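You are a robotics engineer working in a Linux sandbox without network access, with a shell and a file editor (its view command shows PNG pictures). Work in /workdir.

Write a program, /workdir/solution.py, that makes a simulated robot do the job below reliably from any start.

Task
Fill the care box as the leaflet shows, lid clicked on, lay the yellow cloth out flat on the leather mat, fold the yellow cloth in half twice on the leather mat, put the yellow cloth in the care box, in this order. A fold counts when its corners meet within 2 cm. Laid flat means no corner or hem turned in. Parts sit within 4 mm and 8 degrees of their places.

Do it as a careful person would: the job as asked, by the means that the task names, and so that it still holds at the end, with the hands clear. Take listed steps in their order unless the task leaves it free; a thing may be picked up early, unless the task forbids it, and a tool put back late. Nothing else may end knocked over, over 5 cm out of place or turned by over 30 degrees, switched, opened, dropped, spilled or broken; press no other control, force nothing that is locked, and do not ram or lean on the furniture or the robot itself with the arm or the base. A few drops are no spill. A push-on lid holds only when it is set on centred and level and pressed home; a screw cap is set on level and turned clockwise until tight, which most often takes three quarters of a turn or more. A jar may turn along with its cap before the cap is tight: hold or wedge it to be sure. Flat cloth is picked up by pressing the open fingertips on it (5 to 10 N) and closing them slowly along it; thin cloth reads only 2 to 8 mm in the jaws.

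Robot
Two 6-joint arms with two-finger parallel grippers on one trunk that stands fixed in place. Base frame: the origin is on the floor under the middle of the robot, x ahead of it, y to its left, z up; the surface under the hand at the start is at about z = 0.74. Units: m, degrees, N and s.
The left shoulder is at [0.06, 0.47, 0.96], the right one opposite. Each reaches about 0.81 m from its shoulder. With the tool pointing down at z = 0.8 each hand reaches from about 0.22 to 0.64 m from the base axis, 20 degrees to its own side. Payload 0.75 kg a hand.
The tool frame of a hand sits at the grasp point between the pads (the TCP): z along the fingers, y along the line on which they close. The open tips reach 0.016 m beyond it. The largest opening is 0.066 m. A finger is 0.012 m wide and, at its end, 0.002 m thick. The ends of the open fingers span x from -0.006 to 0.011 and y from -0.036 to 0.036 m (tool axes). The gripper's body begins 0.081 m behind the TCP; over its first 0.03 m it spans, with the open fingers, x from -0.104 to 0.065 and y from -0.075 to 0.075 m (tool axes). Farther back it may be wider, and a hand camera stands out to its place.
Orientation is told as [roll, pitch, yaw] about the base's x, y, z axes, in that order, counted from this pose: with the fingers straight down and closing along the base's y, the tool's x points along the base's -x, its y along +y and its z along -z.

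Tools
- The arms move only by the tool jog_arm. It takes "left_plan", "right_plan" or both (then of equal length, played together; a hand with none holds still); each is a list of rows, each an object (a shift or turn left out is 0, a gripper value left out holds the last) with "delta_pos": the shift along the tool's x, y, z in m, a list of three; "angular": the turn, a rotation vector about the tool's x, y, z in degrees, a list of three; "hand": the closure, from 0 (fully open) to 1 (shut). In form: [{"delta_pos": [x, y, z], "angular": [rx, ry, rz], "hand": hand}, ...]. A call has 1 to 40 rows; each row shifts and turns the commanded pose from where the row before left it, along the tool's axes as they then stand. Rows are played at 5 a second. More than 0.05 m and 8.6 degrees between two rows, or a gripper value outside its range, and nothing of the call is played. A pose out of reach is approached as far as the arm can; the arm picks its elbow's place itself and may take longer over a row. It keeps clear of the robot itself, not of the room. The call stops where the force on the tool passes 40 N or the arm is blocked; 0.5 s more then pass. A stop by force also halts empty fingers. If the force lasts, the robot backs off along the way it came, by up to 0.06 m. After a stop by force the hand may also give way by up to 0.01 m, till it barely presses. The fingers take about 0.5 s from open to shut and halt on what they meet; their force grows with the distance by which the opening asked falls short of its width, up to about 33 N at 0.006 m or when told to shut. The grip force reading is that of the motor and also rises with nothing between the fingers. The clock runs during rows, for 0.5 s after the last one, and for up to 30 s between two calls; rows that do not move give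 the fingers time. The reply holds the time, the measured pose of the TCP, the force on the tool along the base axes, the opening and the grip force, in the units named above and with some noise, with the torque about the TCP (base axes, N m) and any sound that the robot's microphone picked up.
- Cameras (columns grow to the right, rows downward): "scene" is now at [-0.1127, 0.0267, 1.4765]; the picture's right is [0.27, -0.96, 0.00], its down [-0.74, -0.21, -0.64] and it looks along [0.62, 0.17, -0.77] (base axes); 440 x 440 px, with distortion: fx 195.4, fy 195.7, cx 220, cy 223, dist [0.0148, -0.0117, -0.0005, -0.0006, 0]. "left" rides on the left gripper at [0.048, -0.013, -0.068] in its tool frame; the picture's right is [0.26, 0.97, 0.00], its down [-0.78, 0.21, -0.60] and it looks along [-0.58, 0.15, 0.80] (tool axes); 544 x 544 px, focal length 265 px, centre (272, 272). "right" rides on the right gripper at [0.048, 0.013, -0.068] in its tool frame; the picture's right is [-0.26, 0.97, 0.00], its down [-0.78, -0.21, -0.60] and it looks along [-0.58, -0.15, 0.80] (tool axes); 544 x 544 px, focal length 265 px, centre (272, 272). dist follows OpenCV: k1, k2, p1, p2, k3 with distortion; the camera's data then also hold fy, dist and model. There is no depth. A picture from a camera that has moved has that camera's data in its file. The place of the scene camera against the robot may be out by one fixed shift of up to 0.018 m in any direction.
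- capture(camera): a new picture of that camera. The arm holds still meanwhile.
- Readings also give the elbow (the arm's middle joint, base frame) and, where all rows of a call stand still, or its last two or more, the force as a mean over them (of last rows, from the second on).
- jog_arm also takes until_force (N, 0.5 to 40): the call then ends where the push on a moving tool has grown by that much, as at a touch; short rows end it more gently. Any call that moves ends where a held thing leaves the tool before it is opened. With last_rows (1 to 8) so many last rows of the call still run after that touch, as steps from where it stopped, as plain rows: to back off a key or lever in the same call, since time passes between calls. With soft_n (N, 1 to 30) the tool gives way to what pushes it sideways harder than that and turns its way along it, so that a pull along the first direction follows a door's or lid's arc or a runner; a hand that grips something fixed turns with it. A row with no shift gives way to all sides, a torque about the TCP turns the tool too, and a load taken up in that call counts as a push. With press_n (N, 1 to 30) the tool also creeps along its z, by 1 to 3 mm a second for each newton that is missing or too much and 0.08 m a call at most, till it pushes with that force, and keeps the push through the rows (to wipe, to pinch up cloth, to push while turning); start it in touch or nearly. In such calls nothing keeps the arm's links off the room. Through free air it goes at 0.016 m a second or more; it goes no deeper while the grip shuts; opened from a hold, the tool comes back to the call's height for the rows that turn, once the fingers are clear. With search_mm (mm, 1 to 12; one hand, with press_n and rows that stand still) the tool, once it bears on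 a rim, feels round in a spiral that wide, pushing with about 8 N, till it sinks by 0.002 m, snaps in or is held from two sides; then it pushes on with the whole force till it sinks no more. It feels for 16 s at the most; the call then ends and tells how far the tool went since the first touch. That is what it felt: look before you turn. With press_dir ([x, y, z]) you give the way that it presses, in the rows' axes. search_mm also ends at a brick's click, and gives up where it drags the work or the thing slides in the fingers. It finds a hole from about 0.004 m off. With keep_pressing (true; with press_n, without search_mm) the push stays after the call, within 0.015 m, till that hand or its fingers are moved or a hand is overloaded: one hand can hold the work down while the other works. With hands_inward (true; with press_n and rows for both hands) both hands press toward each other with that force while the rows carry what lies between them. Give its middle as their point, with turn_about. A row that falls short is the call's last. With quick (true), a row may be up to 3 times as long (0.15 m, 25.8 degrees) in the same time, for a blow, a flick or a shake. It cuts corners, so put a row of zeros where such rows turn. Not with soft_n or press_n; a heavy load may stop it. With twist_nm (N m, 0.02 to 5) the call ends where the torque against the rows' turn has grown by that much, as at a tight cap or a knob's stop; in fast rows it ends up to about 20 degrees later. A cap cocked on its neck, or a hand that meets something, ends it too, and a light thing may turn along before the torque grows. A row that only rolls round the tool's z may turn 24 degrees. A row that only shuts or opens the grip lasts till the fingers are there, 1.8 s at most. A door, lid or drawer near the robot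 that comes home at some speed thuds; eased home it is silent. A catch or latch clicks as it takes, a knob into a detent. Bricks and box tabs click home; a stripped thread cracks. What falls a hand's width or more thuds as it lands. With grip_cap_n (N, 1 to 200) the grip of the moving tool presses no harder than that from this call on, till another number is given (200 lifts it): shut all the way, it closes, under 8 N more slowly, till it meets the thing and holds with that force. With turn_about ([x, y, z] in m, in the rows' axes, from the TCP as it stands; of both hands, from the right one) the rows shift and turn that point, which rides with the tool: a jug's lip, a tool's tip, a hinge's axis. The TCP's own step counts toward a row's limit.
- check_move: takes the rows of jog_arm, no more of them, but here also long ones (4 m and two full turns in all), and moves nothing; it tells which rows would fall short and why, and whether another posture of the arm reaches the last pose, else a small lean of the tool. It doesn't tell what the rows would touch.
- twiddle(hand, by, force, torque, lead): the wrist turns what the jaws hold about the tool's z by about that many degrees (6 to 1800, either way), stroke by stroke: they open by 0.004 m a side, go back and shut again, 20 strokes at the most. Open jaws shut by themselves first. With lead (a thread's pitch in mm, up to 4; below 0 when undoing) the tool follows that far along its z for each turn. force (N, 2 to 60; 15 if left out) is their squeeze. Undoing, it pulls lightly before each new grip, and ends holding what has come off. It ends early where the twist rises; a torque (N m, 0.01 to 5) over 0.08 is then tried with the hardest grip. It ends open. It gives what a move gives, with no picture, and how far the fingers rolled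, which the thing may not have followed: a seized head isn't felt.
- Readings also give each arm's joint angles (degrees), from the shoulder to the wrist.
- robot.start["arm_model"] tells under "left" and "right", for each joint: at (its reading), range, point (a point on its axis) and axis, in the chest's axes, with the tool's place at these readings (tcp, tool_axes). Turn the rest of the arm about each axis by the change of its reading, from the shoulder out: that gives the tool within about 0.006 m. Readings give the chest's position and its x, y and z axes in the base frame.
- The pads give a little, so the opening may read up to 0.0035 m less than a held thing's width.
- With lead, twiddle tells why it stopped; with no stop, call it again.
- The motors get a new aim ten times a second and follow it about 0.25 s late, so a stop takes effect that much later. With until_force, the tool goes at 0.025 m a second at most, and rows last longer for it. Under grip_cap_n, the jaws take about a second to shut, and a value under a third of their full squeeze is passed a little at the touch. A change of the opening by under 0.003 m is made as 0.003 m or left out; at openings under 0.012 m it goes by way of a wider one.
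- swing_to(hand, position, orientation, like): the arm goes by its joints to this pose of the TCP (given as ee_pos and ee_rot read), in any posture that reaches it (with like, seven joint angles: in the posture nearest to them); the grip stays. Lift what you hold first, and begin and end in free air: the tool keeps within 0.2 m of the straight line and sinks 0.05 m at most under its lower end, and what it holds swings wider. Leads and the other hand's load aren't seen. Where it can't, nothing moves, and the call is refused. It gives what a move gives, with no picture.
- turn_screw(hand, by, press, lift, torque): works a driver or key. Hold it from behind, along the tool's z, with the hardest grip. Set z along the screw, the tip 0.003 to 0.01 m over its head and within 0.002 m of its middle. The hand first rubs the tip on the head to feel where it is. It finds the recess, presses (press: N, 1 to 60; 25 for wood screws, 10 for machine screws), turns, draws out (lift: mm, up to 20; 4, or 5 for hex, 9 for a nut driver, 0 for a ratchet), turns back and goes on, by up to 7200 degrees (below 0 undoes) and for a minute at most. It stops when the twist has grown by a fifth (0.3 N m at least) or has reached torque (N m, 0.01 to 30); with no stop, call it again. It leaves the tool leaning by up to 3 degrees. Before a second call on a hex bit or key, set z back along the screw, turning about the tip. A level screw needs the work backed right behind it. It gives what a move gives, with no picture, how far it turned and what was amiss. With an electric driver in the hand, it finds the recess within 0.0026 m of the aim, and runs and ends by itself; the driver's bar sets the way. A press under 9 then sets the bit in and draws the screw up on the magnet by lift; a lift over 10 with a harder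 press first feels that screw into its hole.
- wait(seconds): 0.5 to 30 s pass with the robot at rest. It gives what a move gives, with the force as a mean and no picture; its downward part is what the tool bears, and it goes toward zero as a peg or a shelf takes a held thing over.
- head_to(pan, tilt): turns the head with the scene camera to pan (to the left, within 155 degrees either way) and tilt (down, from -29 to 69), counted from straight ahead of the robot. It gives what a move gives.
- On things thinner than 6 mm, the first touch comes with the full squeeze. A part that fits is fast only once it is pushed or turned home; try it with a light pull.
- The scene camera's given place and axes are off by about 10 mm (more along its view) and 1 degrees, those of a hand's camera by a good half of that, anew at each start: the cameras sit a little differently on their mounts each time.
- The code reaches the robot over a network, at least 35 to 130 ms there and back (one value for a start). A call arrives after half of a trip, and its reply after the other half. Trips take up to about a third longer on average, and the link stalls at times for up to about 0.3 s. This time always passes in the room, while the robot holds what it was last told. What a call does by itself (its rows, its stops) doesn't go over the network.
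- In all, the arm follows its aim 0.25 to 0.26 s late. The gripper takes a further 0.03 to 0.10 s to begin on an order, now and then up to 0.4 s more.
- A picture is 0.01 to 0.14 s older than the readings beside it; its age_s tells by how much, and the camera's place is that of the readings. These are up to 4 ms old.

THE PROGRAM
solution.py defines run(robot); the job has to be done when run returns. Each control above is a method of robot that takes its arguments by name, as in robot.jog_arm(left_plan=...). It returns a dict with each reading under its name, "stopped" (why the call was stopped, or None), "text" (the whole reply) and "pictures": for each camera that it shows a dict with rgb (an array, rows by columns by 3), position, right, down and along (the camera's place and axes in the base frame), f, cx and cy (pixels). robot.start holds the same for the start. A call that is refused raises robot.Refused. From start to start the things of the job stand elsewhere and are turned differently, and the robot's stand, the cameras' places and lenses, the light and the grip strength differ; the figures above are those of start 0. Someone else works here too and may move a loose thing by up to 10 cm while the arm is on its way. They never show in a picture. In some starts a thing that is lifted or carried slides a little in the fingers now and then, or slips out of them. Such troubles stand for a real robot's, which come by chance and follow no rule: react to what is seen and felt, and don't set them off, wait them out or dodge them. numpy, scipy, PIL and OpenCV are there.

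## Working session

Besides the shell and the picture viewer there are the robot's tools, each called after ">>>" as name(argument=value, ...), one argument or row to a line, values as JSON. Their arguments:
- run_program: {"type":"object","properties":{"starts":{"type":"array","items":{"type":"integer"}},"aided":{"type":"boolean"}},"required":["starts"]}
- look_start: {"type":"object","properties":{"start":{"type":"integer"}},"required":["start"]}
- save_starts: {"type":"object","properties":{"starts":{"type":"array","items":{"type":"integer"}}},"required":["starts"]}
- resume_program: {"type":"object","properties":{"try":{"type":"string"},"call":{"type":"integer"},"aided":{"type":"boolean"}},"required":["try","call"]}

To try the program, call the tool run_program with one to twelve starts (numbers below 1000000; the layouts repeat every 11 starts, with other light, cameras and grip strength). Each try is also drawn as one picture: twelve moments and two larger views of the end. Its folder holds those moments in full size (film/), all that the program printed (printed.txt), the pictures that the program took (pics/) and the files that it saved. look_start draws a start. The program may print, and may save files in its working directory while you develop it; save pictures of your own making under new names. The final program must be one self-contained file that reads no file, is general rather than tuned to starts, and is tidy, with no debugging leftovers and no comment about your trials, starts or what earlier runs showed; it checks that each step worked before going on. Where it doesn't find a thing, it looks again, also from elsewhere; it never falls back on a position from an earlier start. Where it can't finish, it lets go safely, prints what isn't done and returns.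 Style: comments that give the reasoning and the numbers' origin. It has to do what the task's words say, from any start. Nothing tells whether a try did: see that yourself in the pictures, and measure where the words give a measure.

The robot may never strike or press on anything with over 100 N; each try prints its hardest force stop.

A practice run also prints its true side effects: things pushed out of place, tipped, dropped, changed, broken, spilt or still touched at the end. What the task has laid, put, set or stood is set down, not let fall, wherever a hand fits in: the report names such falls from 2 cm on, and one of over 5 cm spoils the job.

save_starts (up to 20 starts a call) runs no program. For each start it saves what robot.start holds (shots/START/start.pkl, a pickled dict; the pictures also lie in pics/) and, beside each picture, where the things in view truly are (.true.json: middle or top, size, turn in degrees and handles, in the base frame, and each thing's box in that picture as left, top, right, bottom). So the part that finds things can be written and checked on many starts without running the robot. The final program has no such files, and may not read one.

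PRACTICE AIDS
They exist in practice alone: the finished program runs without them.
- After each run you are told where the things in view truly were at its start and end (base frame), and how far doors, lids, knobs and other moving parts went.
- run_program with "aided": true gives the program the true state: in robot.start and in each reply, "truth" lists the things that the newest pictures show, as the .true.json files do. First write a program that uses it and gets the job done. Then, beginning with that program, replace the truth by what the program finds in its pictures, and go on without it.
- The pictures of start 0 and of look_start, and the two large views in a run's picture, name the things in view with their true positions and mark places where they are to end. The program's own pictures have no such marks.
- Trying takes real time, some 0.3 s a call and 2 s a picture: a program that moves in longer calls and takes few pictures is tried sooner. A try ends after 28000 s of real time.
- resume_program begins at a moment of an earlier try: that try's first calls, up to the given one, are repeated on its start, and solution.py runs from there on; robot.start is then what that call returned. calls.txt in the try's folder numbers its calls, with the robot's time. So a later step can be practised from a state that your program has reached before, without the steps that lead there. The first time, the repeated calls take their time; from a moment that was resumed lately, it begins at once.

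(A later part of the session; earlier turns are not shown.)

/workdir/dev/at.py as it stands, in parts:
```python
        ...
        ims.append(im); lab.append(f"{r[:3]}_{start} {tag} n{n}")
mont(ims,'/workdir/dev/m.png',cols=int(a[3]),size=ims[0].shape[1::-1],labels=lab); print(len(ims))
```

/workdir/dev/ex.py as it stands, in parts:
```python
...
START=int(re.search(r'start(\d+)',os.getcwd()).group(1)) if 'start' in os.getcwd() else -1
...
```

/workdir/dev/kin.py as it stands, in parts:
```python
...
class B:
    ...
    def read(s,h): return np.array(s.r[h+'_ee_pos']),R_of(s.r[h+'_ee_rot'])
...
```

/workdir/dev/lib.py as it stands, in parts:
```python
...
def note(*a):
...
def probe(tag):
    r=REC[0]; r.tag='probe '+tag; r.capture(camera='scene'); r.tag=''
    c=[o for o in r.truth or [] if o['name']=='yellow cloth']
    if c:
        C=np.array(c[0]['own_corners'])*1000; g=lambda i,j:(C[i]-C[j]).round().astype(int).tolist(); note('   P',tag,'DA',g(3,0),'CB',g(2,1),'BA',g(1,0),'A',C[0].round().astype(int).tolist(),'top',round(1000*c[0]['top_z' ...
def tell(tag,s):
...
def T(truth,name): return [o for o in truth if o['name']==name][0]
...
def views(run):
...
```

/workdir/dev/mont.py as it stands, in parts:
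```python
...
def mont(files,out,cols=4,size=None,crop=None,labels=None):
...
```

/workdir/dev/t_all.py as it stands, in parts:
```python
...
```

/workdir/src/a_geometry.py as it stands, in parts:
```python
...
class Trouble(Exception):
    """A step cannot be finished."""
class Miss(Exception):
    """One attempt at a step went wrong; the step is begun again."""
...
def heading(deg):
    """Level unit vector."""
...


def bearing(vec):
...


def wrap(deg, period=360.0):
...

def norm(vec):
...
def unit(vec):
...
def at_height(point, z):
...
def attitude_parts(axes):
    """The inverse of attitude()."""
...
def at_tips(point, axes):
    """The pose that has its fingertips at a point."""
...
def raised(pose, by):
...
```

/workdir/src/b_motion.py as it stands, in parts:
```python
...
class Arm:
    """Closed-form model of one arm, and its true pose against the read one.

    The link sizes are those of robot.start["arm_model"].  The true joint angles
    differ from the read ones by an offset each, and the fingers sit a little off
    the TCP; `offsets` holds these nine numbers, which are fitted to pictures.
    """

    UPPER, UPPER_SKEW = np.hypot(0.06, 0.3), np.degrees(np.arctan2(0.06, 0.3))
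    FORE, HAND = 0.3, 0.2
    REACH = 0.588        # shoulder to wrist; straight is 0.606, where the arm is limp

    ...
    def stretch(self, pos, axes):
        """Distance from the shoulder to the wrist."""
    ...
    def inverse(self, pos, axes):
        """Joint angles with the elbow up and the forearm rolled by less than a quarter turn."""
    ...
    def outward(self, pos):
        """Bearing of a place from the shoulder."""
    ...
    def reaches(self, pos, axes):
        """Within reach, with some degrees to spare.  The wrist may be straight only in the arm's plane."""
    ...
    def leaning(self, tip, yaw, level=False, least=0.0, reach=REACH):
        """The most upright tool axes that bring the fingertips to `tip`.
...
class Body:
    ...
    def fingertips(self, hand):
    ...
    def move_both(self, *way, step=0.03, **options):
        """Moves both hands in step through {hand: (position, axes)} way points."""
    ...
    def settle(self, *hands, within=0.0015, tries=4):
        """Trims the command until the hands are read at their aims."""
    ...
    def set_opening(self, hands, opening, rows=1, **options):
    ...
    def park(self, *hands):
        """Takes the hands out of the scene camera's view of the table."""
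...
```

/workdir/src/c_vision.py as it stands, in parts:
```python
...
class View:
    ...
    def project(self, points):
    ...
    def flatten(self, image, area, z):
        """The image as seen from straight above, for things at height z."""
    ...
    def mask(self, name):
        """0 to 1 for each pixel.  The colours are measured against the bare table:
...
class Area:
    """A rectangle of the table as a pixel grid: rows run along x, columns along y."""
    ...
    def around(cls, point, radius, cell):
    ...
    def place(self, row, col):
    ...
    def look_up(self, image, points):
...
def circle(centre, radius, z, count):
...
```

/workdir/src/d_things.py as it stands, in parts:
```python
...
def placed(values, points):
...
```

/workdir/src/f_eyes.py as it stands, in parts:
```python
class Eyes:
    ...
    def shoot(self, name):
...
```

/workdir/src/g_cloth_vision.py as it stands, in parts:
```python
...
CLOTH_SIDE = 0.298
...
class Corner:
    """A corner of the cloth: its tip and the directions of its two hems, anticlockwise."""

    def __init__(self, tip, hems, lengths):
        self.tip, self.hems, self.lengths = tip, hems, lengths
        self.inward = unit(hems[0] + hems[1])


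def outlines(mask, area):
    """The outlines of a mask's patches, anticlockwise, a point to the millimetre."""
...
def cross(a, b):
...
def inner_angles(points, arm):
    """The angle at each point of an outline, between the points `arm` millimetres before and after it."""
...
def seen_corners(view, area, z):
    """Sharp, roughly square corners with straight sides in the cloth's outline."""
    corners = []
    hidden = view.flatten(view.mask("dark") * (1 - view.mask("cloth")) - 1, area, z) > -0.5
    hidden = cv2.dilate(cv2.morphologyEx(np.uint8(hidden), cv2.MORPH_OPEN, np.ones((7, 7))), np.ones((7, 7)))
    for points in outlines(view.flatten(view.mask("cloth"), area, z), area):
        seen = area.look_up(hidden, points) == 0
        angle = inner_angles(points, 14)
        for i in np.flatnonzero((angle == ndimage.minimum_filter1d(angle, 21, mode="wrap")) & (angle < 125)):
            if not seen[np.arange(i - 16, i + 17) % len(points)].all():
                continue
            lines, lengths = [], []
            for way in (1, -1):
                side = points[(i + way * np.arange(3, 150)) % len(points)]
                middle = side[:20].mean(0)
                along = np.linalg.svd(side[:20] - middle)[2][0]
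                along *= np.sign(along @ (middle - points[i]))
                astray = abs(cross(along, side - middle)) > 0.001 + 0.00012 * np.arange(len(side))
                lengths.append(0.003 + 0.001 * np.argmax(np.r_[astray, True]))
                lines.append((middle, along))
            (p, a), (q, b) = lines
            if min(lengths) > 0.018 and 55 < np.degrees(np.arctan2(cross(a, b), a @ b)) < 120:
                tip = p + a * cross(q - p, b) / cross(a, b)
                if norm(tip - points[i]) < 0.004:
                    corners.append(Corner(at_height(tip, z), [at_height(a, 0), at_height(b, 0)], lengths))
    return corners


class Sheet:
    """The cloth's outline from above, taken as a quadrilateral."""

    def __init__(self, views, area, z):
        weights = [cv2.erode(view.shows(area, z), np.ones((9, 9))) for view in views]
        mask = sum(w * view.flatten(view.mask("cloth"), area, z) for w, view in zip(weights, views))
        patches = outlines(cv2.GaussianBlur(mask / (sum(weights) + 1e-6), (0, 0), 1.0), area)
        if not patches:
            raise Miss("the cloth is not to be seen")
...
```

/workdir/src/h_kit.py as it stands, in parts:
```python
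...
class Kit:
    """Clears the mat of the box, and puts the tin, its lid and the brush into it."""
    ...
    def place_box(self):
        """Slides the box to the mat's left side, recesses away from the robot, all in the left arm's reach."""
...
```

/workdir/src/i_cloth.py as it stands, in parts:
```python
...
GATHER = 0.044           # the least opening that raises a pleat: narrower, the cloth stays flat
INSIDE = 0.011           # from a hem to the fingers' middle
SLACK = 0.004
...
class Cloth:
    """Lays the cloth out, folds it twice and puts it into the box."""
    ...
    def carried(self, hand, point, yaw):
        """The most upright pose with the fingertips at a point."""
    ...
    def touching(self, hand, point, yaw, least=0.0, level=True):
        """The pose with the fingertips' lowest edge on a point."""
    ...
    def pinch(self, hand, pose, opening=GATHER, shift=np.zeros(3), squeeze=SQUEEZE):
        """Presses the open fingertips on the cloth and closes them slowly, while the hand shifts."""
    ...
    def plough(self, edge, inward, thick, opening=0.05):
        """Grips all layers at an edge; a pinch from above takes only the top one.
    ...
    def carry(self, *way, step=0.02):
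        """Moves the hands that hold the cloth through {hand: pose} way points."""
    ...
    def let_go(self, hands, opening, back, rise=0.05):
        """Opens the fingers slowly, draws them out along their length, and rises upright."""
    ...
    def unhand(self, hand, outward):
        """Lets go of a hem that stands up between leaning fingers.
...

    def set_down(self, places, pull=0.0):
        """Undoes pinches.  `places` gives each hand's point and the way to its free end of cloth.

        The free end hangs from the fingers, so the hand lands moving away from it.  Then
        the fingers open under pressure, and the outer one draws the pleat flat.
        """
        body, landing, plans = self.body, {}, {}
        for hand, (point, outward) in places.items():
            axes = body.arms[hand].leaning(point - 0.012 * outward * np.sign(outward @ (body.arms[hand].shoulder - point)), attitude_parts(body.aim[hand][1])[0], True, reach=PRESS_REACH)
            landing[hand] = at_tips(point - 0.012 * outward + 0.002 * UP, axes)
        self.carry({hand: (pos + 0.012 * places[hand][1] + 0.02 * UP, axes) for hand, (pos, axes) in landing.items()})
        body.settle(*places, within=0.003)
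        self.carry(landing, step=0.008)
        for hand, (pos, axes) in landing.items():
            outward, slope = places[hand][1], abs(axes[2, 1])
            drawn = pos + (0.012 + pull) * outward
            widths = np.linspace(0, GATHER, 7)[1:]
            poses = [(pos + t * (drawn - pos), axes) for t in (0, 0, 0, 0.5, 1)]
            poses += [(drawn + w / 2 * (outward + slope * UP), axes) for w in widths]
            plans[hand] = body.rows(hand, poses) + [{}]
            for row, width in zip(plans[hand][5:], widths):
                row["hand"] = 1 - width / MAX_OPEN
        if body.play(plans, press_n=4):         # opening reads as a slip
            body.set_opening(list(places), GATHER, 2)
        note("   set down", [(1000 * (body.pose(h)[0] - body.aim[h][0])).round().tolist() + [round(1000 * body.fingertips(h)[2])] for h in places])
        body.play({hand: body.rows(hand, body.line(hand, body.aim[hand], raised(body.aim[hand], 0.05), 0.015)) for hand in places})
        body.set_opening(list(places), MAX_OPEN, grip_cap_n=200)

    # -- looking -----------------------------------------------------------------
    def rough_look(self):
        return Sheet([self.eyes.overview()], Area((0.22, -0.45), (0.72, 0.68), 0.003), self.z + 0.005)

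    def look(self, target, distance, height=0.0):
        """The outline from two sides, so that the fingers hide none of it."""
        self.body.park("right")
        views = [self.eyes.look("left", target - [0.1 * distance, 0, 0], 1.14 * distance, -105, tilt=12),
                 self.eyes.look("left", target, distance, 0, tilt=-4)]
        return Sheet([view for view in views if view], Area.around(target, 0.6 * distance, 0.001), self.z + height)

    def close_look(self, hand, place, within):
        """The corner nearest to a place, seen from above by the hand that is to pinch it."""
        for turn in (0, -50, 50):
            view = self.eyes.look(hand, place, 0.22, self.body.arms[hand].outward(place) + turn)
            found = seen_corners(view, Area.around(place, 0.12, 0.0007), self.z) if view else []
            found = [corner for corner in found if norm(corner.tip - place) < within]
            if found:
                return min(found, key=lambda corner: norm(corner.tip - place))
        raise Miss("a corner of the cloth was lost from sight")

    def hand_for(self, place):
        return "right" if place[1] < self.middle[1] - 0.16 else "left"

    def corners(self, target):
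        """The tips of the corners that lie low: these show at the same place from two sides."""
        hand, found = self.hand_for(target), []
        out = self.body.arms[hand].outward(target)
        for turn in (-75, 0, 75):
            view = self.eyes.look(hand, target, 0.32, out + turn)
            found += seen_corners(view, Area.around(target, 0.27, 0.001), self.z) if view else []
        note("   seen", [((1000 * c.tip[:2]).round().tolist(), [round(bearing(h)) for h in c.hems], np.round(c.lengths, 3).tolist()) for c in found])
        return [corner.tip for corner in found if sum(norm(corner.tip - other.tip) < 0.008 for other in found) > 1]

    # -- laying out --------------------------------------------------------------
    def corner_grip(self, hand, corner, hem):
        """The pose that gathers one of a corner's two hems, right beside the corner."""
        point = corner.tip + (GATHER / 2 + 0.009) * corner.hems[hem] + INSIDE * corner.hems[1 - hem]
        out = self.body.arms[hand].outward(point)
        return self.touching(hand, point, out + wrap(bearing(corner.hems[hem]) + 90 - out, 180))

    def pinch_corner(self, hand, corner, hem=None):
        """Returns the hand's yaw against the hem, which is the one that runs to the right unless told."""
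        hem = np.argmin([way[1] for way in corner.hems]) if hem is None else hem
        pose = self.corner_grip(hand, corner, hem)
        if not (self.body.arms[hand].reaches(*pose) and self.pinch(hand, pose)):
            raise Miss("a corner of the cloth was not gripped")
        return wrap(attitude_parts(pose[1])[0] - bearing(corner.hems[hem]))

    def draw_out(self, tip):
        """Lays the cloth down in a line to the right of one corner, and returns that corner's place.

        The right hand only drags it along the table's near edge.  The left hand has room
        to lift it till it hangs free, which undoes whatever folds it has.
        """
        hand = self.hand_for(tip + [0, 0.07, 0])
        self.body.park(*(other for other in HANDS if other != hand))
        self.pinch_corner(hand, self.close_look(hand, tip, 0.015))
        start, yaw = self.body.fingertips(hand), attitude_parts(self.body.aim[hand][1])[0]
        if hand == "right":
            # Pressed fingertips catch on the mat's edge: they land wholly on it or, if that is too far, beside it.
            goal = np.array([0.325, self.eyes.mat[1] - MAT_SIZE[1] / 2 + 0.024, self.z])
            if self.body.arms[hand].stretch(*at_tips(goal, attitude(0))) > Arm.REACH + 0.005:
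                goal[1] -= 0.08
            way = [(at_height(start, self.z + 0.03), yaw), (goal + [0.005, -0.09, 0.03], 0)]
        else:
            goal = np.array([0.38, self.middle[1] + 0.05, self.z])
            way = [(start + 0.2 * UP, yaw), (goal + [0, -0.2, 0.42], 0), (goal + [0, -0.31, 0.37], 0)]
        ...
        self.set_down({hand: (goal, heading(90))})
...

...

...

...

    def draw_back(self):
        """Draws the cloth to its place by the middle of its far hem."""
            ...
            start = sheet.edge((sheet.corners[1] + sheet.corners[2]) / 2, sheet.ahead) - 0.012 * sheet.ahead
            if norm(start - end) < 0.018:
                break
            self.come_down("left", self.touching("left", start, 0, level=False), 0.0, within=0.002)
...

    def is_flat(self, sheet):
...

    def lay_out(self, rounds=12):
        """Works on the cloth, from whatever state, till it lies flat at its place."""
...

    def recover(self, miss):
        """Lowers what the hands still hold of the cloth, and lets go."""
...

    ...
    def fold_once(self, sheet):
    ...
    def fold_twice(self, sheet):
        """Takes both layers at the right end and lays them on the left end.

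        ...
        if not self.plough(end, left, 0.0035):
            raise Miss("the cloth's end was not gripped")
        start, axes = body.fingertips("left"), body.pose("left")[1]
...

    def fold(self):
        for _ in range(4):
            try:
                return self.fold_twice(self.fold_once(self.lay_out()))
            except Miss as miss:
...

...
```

```bash
cd /workdir; python3 - <<'E'
import sys; sys.path.insert(0,'dev')
from lib import *
ims=[];lab=[]
for s,(a,b) in {0:(72,86),1:(63,77),5:(68,78),6:(69,91)}.items():
    d,V=views(f'105_start{s}')
    P=[i for i,p in enumerate(d['pics']) if a<p['n']<=b and p['cam']!='scene']
    for i in P[:4]:
        v=V(i); A=Area((0.2,-0.27),(0.52,0.15),0.0012); im=np.clip(v.flatten(v.rgb,A,0.742),0,255).astype(np.uint8)[::-1,::-1,::-1].copy()
        m=d['cal']['mat']; t=T(d['pics'][i]['truth'],'yellow cloth')
        for k,c in enumerate(t['own_corners']):
            p=placed(m,np.array(c)-[0.455,0.195,0.742]); q=np.array(A.shape)-1-(p[:2]-A.low)/A.cell
            cv2.circle(im,(int(q[1]),int(q[0])),2,(255,0,0),-1); cv2.putText(im,'ABCD'[k],(int(q[1])+3,int(q[0])-3),0,0.4,(255,0,0),1)
        ims.append(im); lab.append(f"{s} {d['pics'][i]['cam']} n{d['pics'][i]['n']}")
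    while len(ims)%4: ims.append(0*ims[0]); lab.append('')
mont(ims,'dev/m.png',cols=4,size=ims[0].shape[1::-1],labels=lab)
E
```

```text
(no output)
```

View /workdir/dev/m.png

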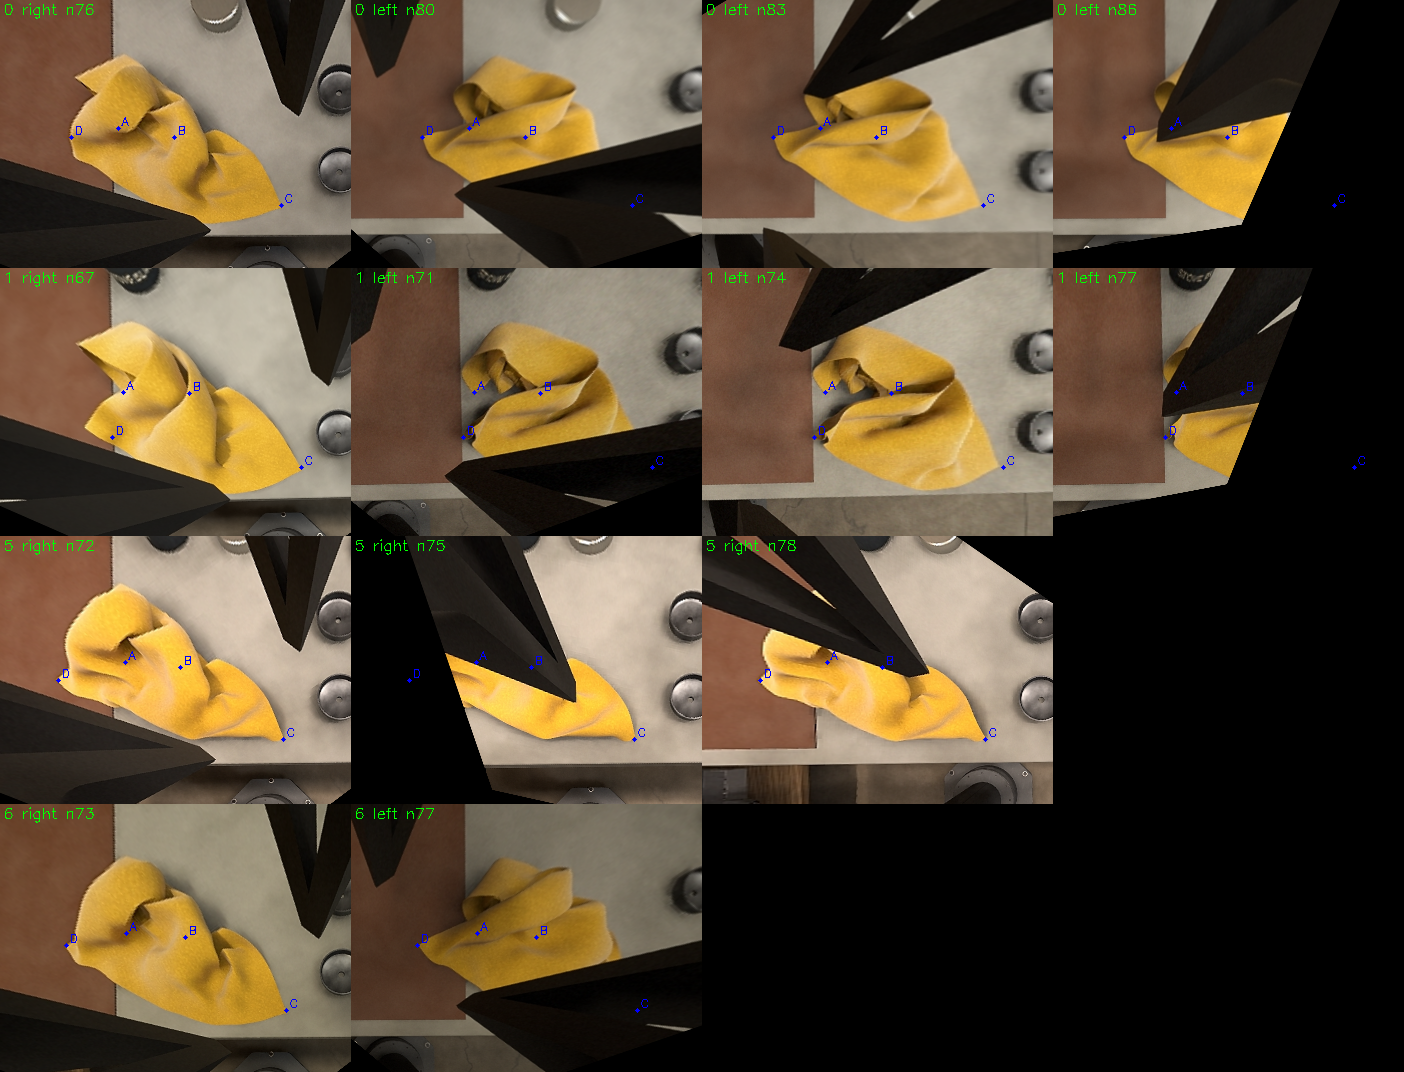

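```bash
cd /workdir; grep -h "P shut\|P mid" runs/105_start{15,9,7,3,8,2,4}/notes.txt; python3 - <<'E'
import sys; sys.path.insert(0,'dev')
from lib import *
ims=[];lab=[]
for tag in ('mid','down'):
  for s in (15,9,7,3,8,2,4):
    d,V=views(f'105_start{s}')
    i=[i for i,p in enumerate(d['pics']) if p['tag']==tag][0]; v=V(i)
    im=np.ascontiguousarray(d['pics'][i]['rgb'][...,::-1]); m=d['cal']['mat']; t=T(d['pics'][i]['truth'],'yellow cloth')
    for k,c in enumerate(t['own_corners']):
        q=v.project(placed(m,np.array(c)-[0.455,0.195+0.05*(s==8),0.742]))
        cv2.putText(im,'ABCD'[k],(int(q[0])-4,int(q[1])+4),0,0.6,(255,0,0),2)
    ims.append(cv2.resize(im[0:400,72:472],(280,280),interpolation=cv2.INTER_AREA)); lab.append(f"{s} {tag}")
  ims.append(0*ims[0]); lab.append('')
mont(ims,'dev/m.png',cols=4,size=ims[0].shape[1::-1],labels=lab)
E
```

```text
159    P shut DA [-2, -5, -4] CB [-5, -6, 3] BA [-44, -278, 27] A [488, 331, 747] top 777
161    P mid DA [-2, -5, -4] CB [3, 2, 4] BA [-17, -54, 58] A [488, 332, 747] top 824
152    P shut DA [-1, -5, 0] CB [3, -11, -2] BA [-43, -286, 2] A [489, 328, 743] top 763
154    P mid DA [-1, -5, 0] CB [13, 0, -15] BA [-22, -102, 88] A [489, 328, 743] top 837
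153    P shut DA [-1, -8, -4] CB [3, -13, 6] BA [-48, -278, 5] A [486, 329, 747] top 769
155    P mid DA [-1, -9, -4] CB [6, 4, 9] BA [-15, -73, 67] A [488, 332, 747] top 826
151    P shut DA [-3, -16, 0] CB [-22, -11, 8] BA [-39, -288, 0] A [493, 329, 743] top 768
153    P mid DA [-3, -15, 0] CB [17, 14, 37] BA [-54, -68, 5] A [493, 332, 743] top 825
152    P shut DA [-6, -4, -8] CB [2, -9, -1] BA [-54, -286, -7] A [497, 378, 751] top 769
154    P mid DA [-6, -4, -9] CB [-10, -11, 20] BA [-22, -36, 54] A [497, 378, 752] top 838
146    P shut DA [-1, -18, 0] CB [-24, -13, 0] BA [-39, -286, 0] A [476, 330, 743] top 766
148    P mid DA [0, -18, 0] CB [-44, -6, -5] BA [-43, -112, 61] A [477, 334, 743] top 829
148    P shut DA [-5, -7, 0] CB [11, -11, -7] BA [-50, -285, 7] A [484, 327, 743] top 765
150    P mid DA [-5, -7, 0] CB [-9, -33, -62] BA [-30, -74, 86] A [484, 327, 743] top 835
```

View /workdir/dev/m.png

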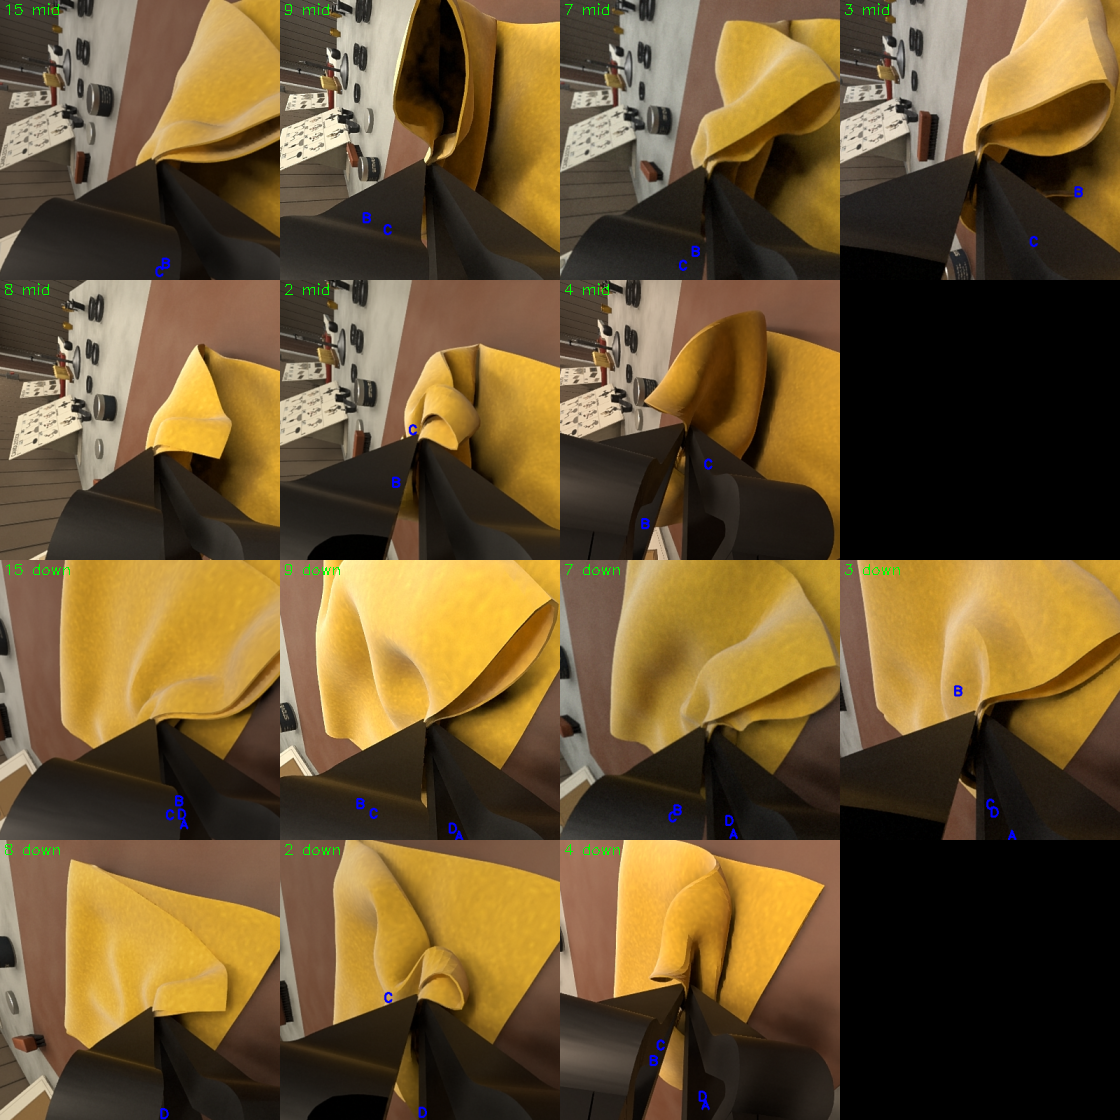

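```bash
cd /workdir; which gcc cc g++ clang; python3 -c "import numba" ; python3 -c "import mujoco"; python3 - <<'E'
import sys; sys.path.insert(0,'dev')
from lib import *
ims=[];lab=[]
d,V=views(f'105_start0')
P=[i for i,p in enumerate(d['pics']) if 33<p['n']<=50 and p['cam']!='scene']
for i in P[:4]:
    v=V(i); A=Area((0.26,-0.30),(0.54,0.02),0.0007); im=np.clip(v.flatten(v.rgb,A,0.742),0,255).astype(np.uint8)[::-1,::-1,::-1].copy()
    m=d['cal']['mat']; t=T(d['pics'][i]['truth'],'yellow cloth')
    for k,c in enumerate(t['own_corners']):
        p=placed(m,np.array(c)-[0.455,0.195,0.742]); q=np.array(A.shape)-1-(p[:2]-A.low)/A.cell
        cv2.circle(im,(int(q[1]),int(q[0])),2,(255,0,0),-1); cv2.putText(im,'ABCD'[k],(int(q[1])+3,int(q[0])-3),0,0.4,(255,0,0),1)
    ims.append(im); lab.append(f"{d['pics'][i]['cam']} n{d['pics'][i]['n']}")
mont(ims[1:],'dev/m.png',cols=3,size=ims[0].shape[1::-1],labels=lab[1:])
A=Arm('left',d['start'])
for p in ([0.352,-0.148,0.741],[0.352,-0.098,0.741]):
    ax=A.leaning(np.array(p),-65,True,0,0.575); pose=at_tips(p,ax); print(attitude_parts(ax),A.inverse(*pose),A.reaches(*pose),A.stretch(*pose))
print(d['start']['arm_model']['left']['range'])
E
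```

```text
(np.float64(-65.0), np.float64(30.999999999999993), np.float64(-65.0)) [64.655 64.119 47.136  0.29  37.745 -0.525] True 0.5765707638819794
(np.float64(-65.0), np.float64(18.000000000000007), np.float64(-65.0)) [62.552 61.984 47.545  0.953 52.49  -2.909] True 0.5759015768974826
[[-175.0, 175.0], [-104.0, 70.0], [0.0, 0.0], [2.0, 178.0], [-175.0, 175.0], [-105.0, 126.0], [-175.0, 175.0]]which: no gcc in (/usr/local/sbin:/usr/local/bin:/usr/sbin:/usr/bin:/sbin:/bin)
which: no cc in (/usr/local/sbin:/usr/local/bin:/usr/sbin:/usr/bin:/sbin:/bin)
which: no g++ in (/usr/local/sbin:/usr/local/bin:/usr/sbin:/usr/bin:/sbin:/bin)
which: no clang in (/usr/local/sbin:/usr/local/bin:/usr/sbin:/usr/bin:/sbin:/bin)
Traceback (most recent call last):
  File "<string>", line 1, in <module>
    import numba
ModuleNotFoundError: No module named 'numba'
```

View /workdir/dev/m.png

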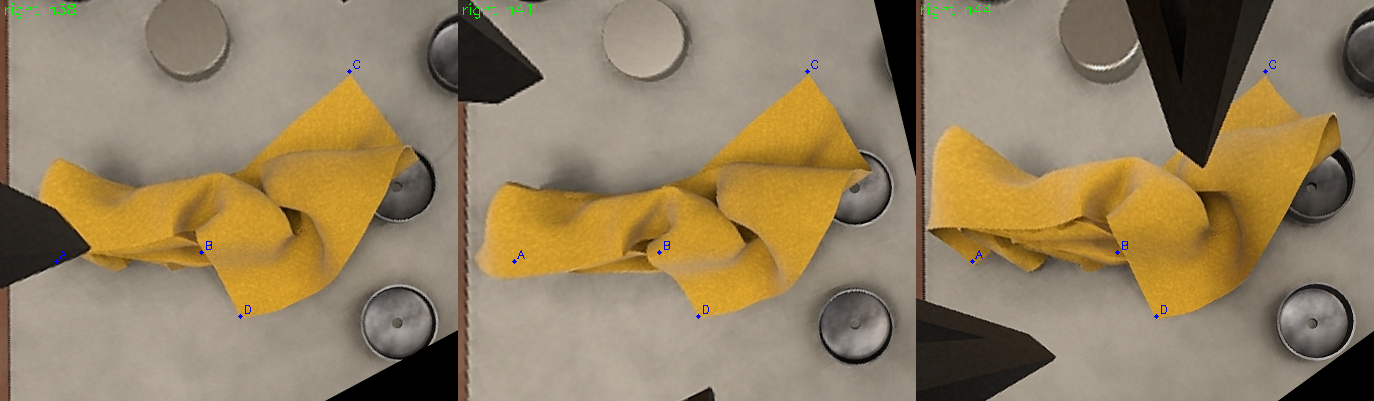

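```bash
cd /workdir; grep -h " once " runs/10[34]_start*/notes.txt | cut -c1-140 | sed 's/, /,/g' | head -16; python3 dev/at.py 105 once 4 0.30 0.0 0.53 0.37 0.0011
```

```text
154 once 0.358 [71,294,123,296] [311,307] [106,143,100,97] [450,184] 6 TRUE 0.37 z770 [16,16]
158 once 0.191 [112,167,96,205] [213,211] [39,104,91,163] [373,250] 44 TRUE 0.35 z800 [3,5]
159 once 0.096 [139,48,140,91] [159,150] [8,112,49,87] [379,295] 6 TRUE 0.5 z756 [5,8]
157 once 0.287 [73,240,112,230] [225,275] [136,96,83,84] [394,225] -4 TRUE 0.5 z756 [9,9]
206 once 0.506 [121,316,226,281] [363,318] [105,93,64,104] [372,206] 0 TRUE 0.51 z758 [12,16]
154 once 0.290 [96,211,179,217] [275,223] [72,90,64,101] [395,250] 3 TRUE 0.51 z755 [10,13]
159 once 0.172 [99,111,137,151] [180,167] [77,36,96,94] [366,279] 0 TRUE 0.51 z756 [9,10]
152 once 0.483 [137,296,138,286] [318,326] [98,78,124,98] [380,200] 1 TRUE 0.51 z755 [8,10]
151 once 0.493 [134,299,148,295] [333,325] [91,104,93,98] [408,194] -3 TRUE 0.5 z757 [7,9]
164 once 0.477 [257,141,297,144] [321,301] [102,116,104,95] [417,122] -24 TRUE 0.5 z761 [7,9]
177 once 0.491 [282,143,298,144] [323,323] [100,98,101,97] [428,116] -6 TRUE 0.5 z754 [7,9]
145 once 0.493 [140,299,144,285] [327,323] [97,104,104,100] [417,189] -1 TRUE 0.5 z752 [9,10]
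158 once 0.496 [288,142,297,145] [325,326] [100,101,102,98] [443,113] -4 TRUE 0.51 z752 [9,10]
144 once 0.493 [137,298,147,289] [329,323] [98,100,92,99] [415,192] -4 TRUE 0.51 z754 [2,7]
158 once 0.494 [288,140,296,146] [324,326] [97,100,101,95] [434,114] -10 TRUE 0.5 z754 [1,7]
172 once 0.496 [291,142,295,146] [324,329] [98,96,100,94] [435,111] -6 TRUE 0.5 z754 [1,7]
8
```

View /workdir/dev/m.png

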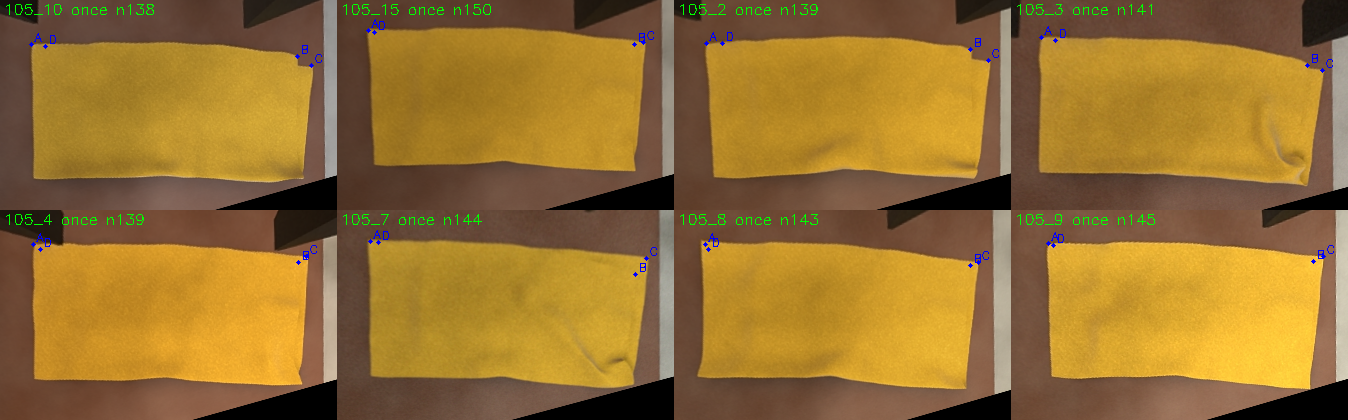

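```bash
cd /workdir; python3 - <<'E'
s=open('src/i_cloth.py').read()
a=s.index('    def set_down('); b=s.index('    def draw_back(')
new='''    # -- looking -----------------------------------------------------------------
    def rough_look(self, *free_hands):
        self.body.park(*free_hands)
        return Sheet([self.eyes.shoot("scene")], Area((0.22, -0.45), (0.72, 0.68), 0.003), self.z + 0.005)

    def look(self, target, distance, height=0.0):
        """The outline from two sides, so that the fingers hide none of it."""
        self.body.park("right")
        views = [self.eyes.look("left", target - [0.1 * distance, 0, 0], 1.14 * distance, -105, tilt=12),
                 self.eyes.look("left", target, distance, 0, tilt=-4)]
        return Sheet([view for view in views if view], Area.around(target, 0.6 * distance, 0.001), self.z + height)

    def close_look(self, hand, place):
        """The corner at a place, seen from above by the hand that is to pinch it; failing that, any tip there."""
        found = []
        for turn in (0, -45, 45):
            view = self.eyes.look(hand, place, 0.22, self.body.arms[hand].outward(place) + turn)
            found += seen_corners(view, Area.around(place, 0.12, 0.0007), self.z) if view else []
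            found = sorted((corner for corner in found if norm(corner.tip - place) < 0.03),
                           key=lambda corner: (not corner.square, norm(corner.tip - place)))
            if found and found[0].square:
                break
        if not found:
            raise Miss("a corner of the cloth was lost from sight")
        return found[0]

    def corners(self, target):
        """The square corners that lie low, anticlockwise: these show at the same place from two sides."""
        hand, found, tips = "right" if target[1] < self.middle[1] - 0.16 else "left", [], []
        for turn in (-75, 0, 75):
            view = self.eyes.look(hand, target, 0.32, self.body.arms[hand].outward(target) + turn)
            seen = seen_corners(view, Area.around(target, 0.27, 0.001), self.z) if view else []
            found += [corner.tip for corner in seen if corner.square]
        for tip in found:
            if sum(norm(tip - other) < 0.008 for other in found) > 1 and all(norm(tip - other) > 0.02 for other in tips):
                tips.append(tip)
        note("   tips", [(1000 * tip[:2]).round().tolist() for tip in tips])
        return sorted(tips, key=lambda tip: bearing(tip - target))

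    # -- laying out --------------------------------------------------------------
    def take(self, hand, place):
        """Pinches a corner by the hem that is to be the cloth's side.  Returns the hand's yaw against that hem."""
        arm, corner = self.body.arms[hand], self.close_look(hand, place)
        hems = corner.hems[::-1] if hand == "left" else corner.hems
        note("   take", hand, (1000 * corner.tip[:2]).round().tolist(), corner.square, [round(bearing(h)) for h in hems])
        for along, across in (hems, hems[::-1]):            # by the other hem only if the arm has to
            point = corner.tip + (GATHER / 2 + 0.009) * along + INSIDE * across
            yaw = bearing(along) + 90 * arm.sign            # this way round, the camera ends on the outside
            pose = self.touching(hand, point, yaw + 180 * (abs(wrap(yaw - arm.outward(point))) > 140))
            yaw, tilt, _ = attitude_parts(pose[1])
            if tilt < 45 and arm.reaches(*pose):
                if self.pinch(hand, pose):
                    return wrap(yaw - bearing(hems[0]))
                break
        raise Miss("a corner of the cloth was not gripped")

    def bring(self, hand, *way):
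        """Carries the cloth through (point, yaw) way points."""
        self.carry(*({hand: self.carried(hand, point, yaw)} for point, yaw in way))

    def take_pair(self, left, right):
        """Takes two neighbouring corners as they lie."""
        body = self.body
        body.park("right")
        yaws = {"left": self.take("left", left)}
        if norm(left - right) < 0.24:           # the other hand needs room
            self.bring("left", (body.fingertips("left") + [0, 0.09, 0.04], attitude_parts(body.aim["left"][1])[0]))
        return {"right": self.take("right", right), **yaws}

    def find_pair(self, tip):
        """Gets hold of two neighbouring corners, however the cloth lies.

        Hung from any point, its lowest point is a corner.  Hung between these two, it is
        a triangle, and the apex is a neighbour of that corner.
        """
        body, line = self.body, self.middle + [-0.05, 0.05, 0]
        if norm((tip - body.arms["left"].shoulder)[:2]) > 0.7:
            body.park("left")
            self.take("right", tip)
            self.bring("right", (body.fingertips("right") + 0.04 * UP, attitude_parts(body.aim["right"][1])[0]),
                       (line + [-0.04, -0.22, 0.03], 0))
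            self.let_go(["right"], 0.03, 0.0)
            raise Miss("the cloth had to be brought within the left hand's reach")
        body.park("right")
        self.take("left", tip)
        self.bring("left", (body.fingertips("left") + 0.2 * UP, attitude_parts(body.aim["left"][1])[0]),
                   (line + [0, -0.2, 0.43], -45), (line + [0, -0.29, 0.38], -45), (line + [0, 0.02, 0.04], -45), (line + 0.03 * UP, -45))
        outline = self.rough_look("right").outline
        tail = outline[outline[:, 1].argmin()]
        yaws = {"right": self.take("right", tail)}
        held = {hand: body.fingertips(hand) for hand in HANDS}
        turned = {"left": -45, "right": yaws["right"] + 45}
        self.carry(*({hand: self.carried(hand, [x, held[hand][1], self.z + height], turned[hand]) for hand in HANDS}
                     for x, height in ((0.36, 0.08), (0.31, 0.25), (0.28, 0.22), (0.4, 0.11), (0.52, 0.025))))
        self.let_go(["left"], 0.03, 0.0)
        outline = self.rough_look("left").outline
        return {"left": self.take("left", outline[outline[:, 0].argmin()]), **yaws}

    def spread(self, yaws):
        """Lifts the cloth by two neighbouring corners and lays it on the mat, towards the robot."""
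        body = self.body
        note("   yaws", yaws)
        apart = CLOTH_SIDE - 2 * INSIDE - SLACK
        edge = self.middle - [CLOTH_SIDE / 2, 0, 0]

        def both(ahead, height, aside=0.0, narrower=0.0):
            return {hand: self.carried(hand, edge + [ahead, aside + side * (apart - narrower) / 2, height], yaws[hand])
                    for hand, side in zip(HANDS, (1, -1))}

        aside = np.mean([body.fingertips(hand)[1] for hand in HANDS]) - edge[1]
        self.carry({hand: raised(body.aim[hand], 0.05) for hand in HANDS},
                   both(0.065, 0.26, 0.8 * aside, 0.03), both(0.105, 0.36, 0.45 * aside, 0.01), both(0.245, 0.31), step=0.025)
        self.carry(both(0.29, 0.275), both(0.17, 0.19), both(0.05, 0.1), both(-0.018, 0.055), both(-0.04, 0.02))
        body.set_opening(HANDS, 0.03, 2)
        body.move_both(both(-0.046, 0.03), both(-0.04, 0.08), step=0.015)
        body.set_opening(HANDS, MAX_OPEN, grip_cap_n=200)

'''
s=s[:a]+new+s[b:]
a=s.index('    def lay_out('); b=s.index('    def recover(')
s=s[:a]+'''    def lay_out(self, heaped, rounds=10):
        """Works on the cloth, from whatever state, till it lies flat at its place."""
        direct, tried = 0, []
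        for _ in range(rounds):
            try:
                sheet = self.rough_look()
                tips = self.corners(sheet.centre)
                note("rough", sheet.centre, round(sheet.share, 2))
                # A folded cloth's outline has corners that are none of its own; a heap's or a spread one's has not.
                pairs = [(left, right) for left, right in zip(tips, tips[1:] + tips[:1])
                         if (0.15 if heaped else 0.26) < norm(right - left) < 0.32 and -120 < bearing(right - left) < -10]
                if pairs and direct < 2 and (heaped or sheet.share > 0.85):
                    direct += 1
                    yaws = self.take_pair(*min(pairs, key=lambda pair: pair[0][0] + pair[1][0]))
                else:
                    fresh = [tip for tip in tips + list(sheet.corners) if all(norm(tip - other) > 0.02 for other in tried)]
                    tried.append(max(fresh[:len(tips)] or fresh or sheet.corners, key=lambda tip: tip[0] + tip[1]))
                    direct = 0
                    yaws = self.find_pair(tried[-1])
                heaped, tried = False, []
                self.spread(yaws)
                sheet = self.draw_back()
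                tell("flat", sheet)
                if self.is_flat(sheet) and abs(sheet.yaw) < 6:
                    return sheet
            except Miss as miss:
                self.recover(miss)
        raise Trouble("the cloth does not lie flat")

'''+s[b:]
s=s.replace('''        for _ in range(4):
            try:
                return self.fold_twice(self.fold_once(self.lay_out()))''','''        for attempt in range(6):
            try:
                return self.fold_twice(self.fold_once(self.lay_out(heaped=attempt == 0)))''')
s=s.replace('''            if norm(start - end) < 0.018:
                break''','''            if norm(start - end) < 0.018 or sheet.share < 0.85:
                break''')
open('src/i_cloth.py','w').write(s)

s=open('src/g_cloth_vision.py').read()
s=s.replace('''    """A corner of the cloth: its tip and the directions of its two hems, anticlockwise."""

    def __init__(self, tip, hems, lengths):
        self.tip, self.hems, self.lengths = tip, hems, lengths
        self.inward = unit(hems[0] + hems[1])
''','''    """A tip of the cloth's outline, the directions of its two hems, anticlockwise, and whether it is sharp and square."""

    def __init__(self, tip, hems, z, square):
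        self.tip, self.hems, self.square = at_height(tip, z), [at_height(hem, 0) for hem in hems], square
''')
a=s.index('    """Sharp, roughly square corners'); b=s.index('class Sheet')
s=s[:a]+'''    """The tips of the cloth's outline."""
    corners = []
    hidden = view.flatten(view.mask("dark") * (1 - view.mask("cloth")) - 1, area, z) > -0.5
    hidden = cv2.dilate(cv2.morphologyEx(np.uint8(hidden), cv2.MORPH_OPEN, np.ones((7, 7))), np.ones((7, 7)))
    for points in outlines(view.flatten(view.mask("cloth"), area, z), area):
        seen = area.look_up(hidden, points) == 0
        angle = inner_angles(points, 14)
        for i in np.flatnonzero((angle == ndimage.minimum_filter1d(angle, 21, mode="wrap")) & (angle < 155)):
            if not seen[np.arange(i - 16, i + 17) % len(points)].all():
                continue
            lines, lengths = [], []
            for way in (1, -1):
                side = points[(i + way * np.arange(3, 40)) % len(points)]
                middle = side[:20].mean(0)
                along = np.linalg.svd(side[:20] - middle)[2][0]
                along *= np.sign(along @ (middle - points[i]))
                astray = abs(cross(along, side - middle)) > 0.001 + 0.00012 * np.arange(len(side))
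                lengths.append(0.003 + 0.001 * np.argmax(np.r_[astray, True]))
                lines.append((middle, along))
            (p, a), (q, b) = lines
            between = np.degrees(np.arctan2(cross(a, b), a @ b))
            tip = p + a * cross(q - p, b) / (cross(a, b) or 1.0)
            if min(lengths) > 0.018 and 55 < between < 120 and norm(tip - points[i]) < 0.004:
                corners.append(Corner(tip, [a, b], z, True))
            else:
                corners.append(Corner(points[i], [heading(bearing(a + b) + turn) for turn in (-40, 40)], z, False))
    return corners


'''+s[b:]
open('src/g_cloth_vision.py','w').write(s)
s=open('src/f_eyes.py').read(); print([l for l in open('src/h_kit.py') if 'overview' in l])
E
cat > dev/t_v2.py <<'E'
from t_all import *
def fold2(x,c,sheet,a,short,opening=0.05,H=0.09,leans=(67,68,49)):
    body, left, ahead = c.body, sheet.left, sheet.ahead
    end = sheet.edge(sheet.corners[1] - a * ahead, -left)
    if not c.plough(end, left, 0.0035, opening): raise Miss("the cloth's end was not gripped")
    probe('shut')
    start, axes = body.fingertips("left"), body.pose("left")[1]
    goal = sheet.edge(sheet.corners[2] - (a-short) * ahead, left) - (opening-0.016) * left + 0.016 * UP
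    def at(tips,lean):
        turned = rot(-np.radians(lean) * ahead) @ axes
        return {"left": (tips - TIP * turned[:, 2], turned)}
    arc=lambda t: at(start + (goal - start) * (1 - np.cos(np.pi * t)) / 2 + H * np.sin(np.pi * t) * UP, np.interp(t, [0, 0.55, 0.7, 1], (0,)+leans))
    c.carry(*map(arc,np.linspace(0.1,1,10)),step=0.015)
    body.settle("left", within=0.002, tries=2); probe('down')
    c.unhand("left", left)
    sheet = c.look(sheet.centre + 0.07 * left, 0.28, 0.004); probe('end'); tell("twice", sheet)
def go(x):
    c=Cloth(x.b,x.e); i=START if START<11 else 11
    Kit(x.b,x.e).place_box()
    for k in range(2):
        try:
            s=c.lay_out(k==0,3); s=c.fold_once(s)
            J=[dict(a=0.06,short=0.016),dict(a=0.045,short=0.012)][(i+k)%2]; note(J)
            fold2(x,c,s,**J)
        except Miss as m: c.recover(m)
E
python3 -c "
import sys; sys.path.insert(0,'dev')
from lib import *"
```

```text
['        view = self.eyes.overview()\n']
```

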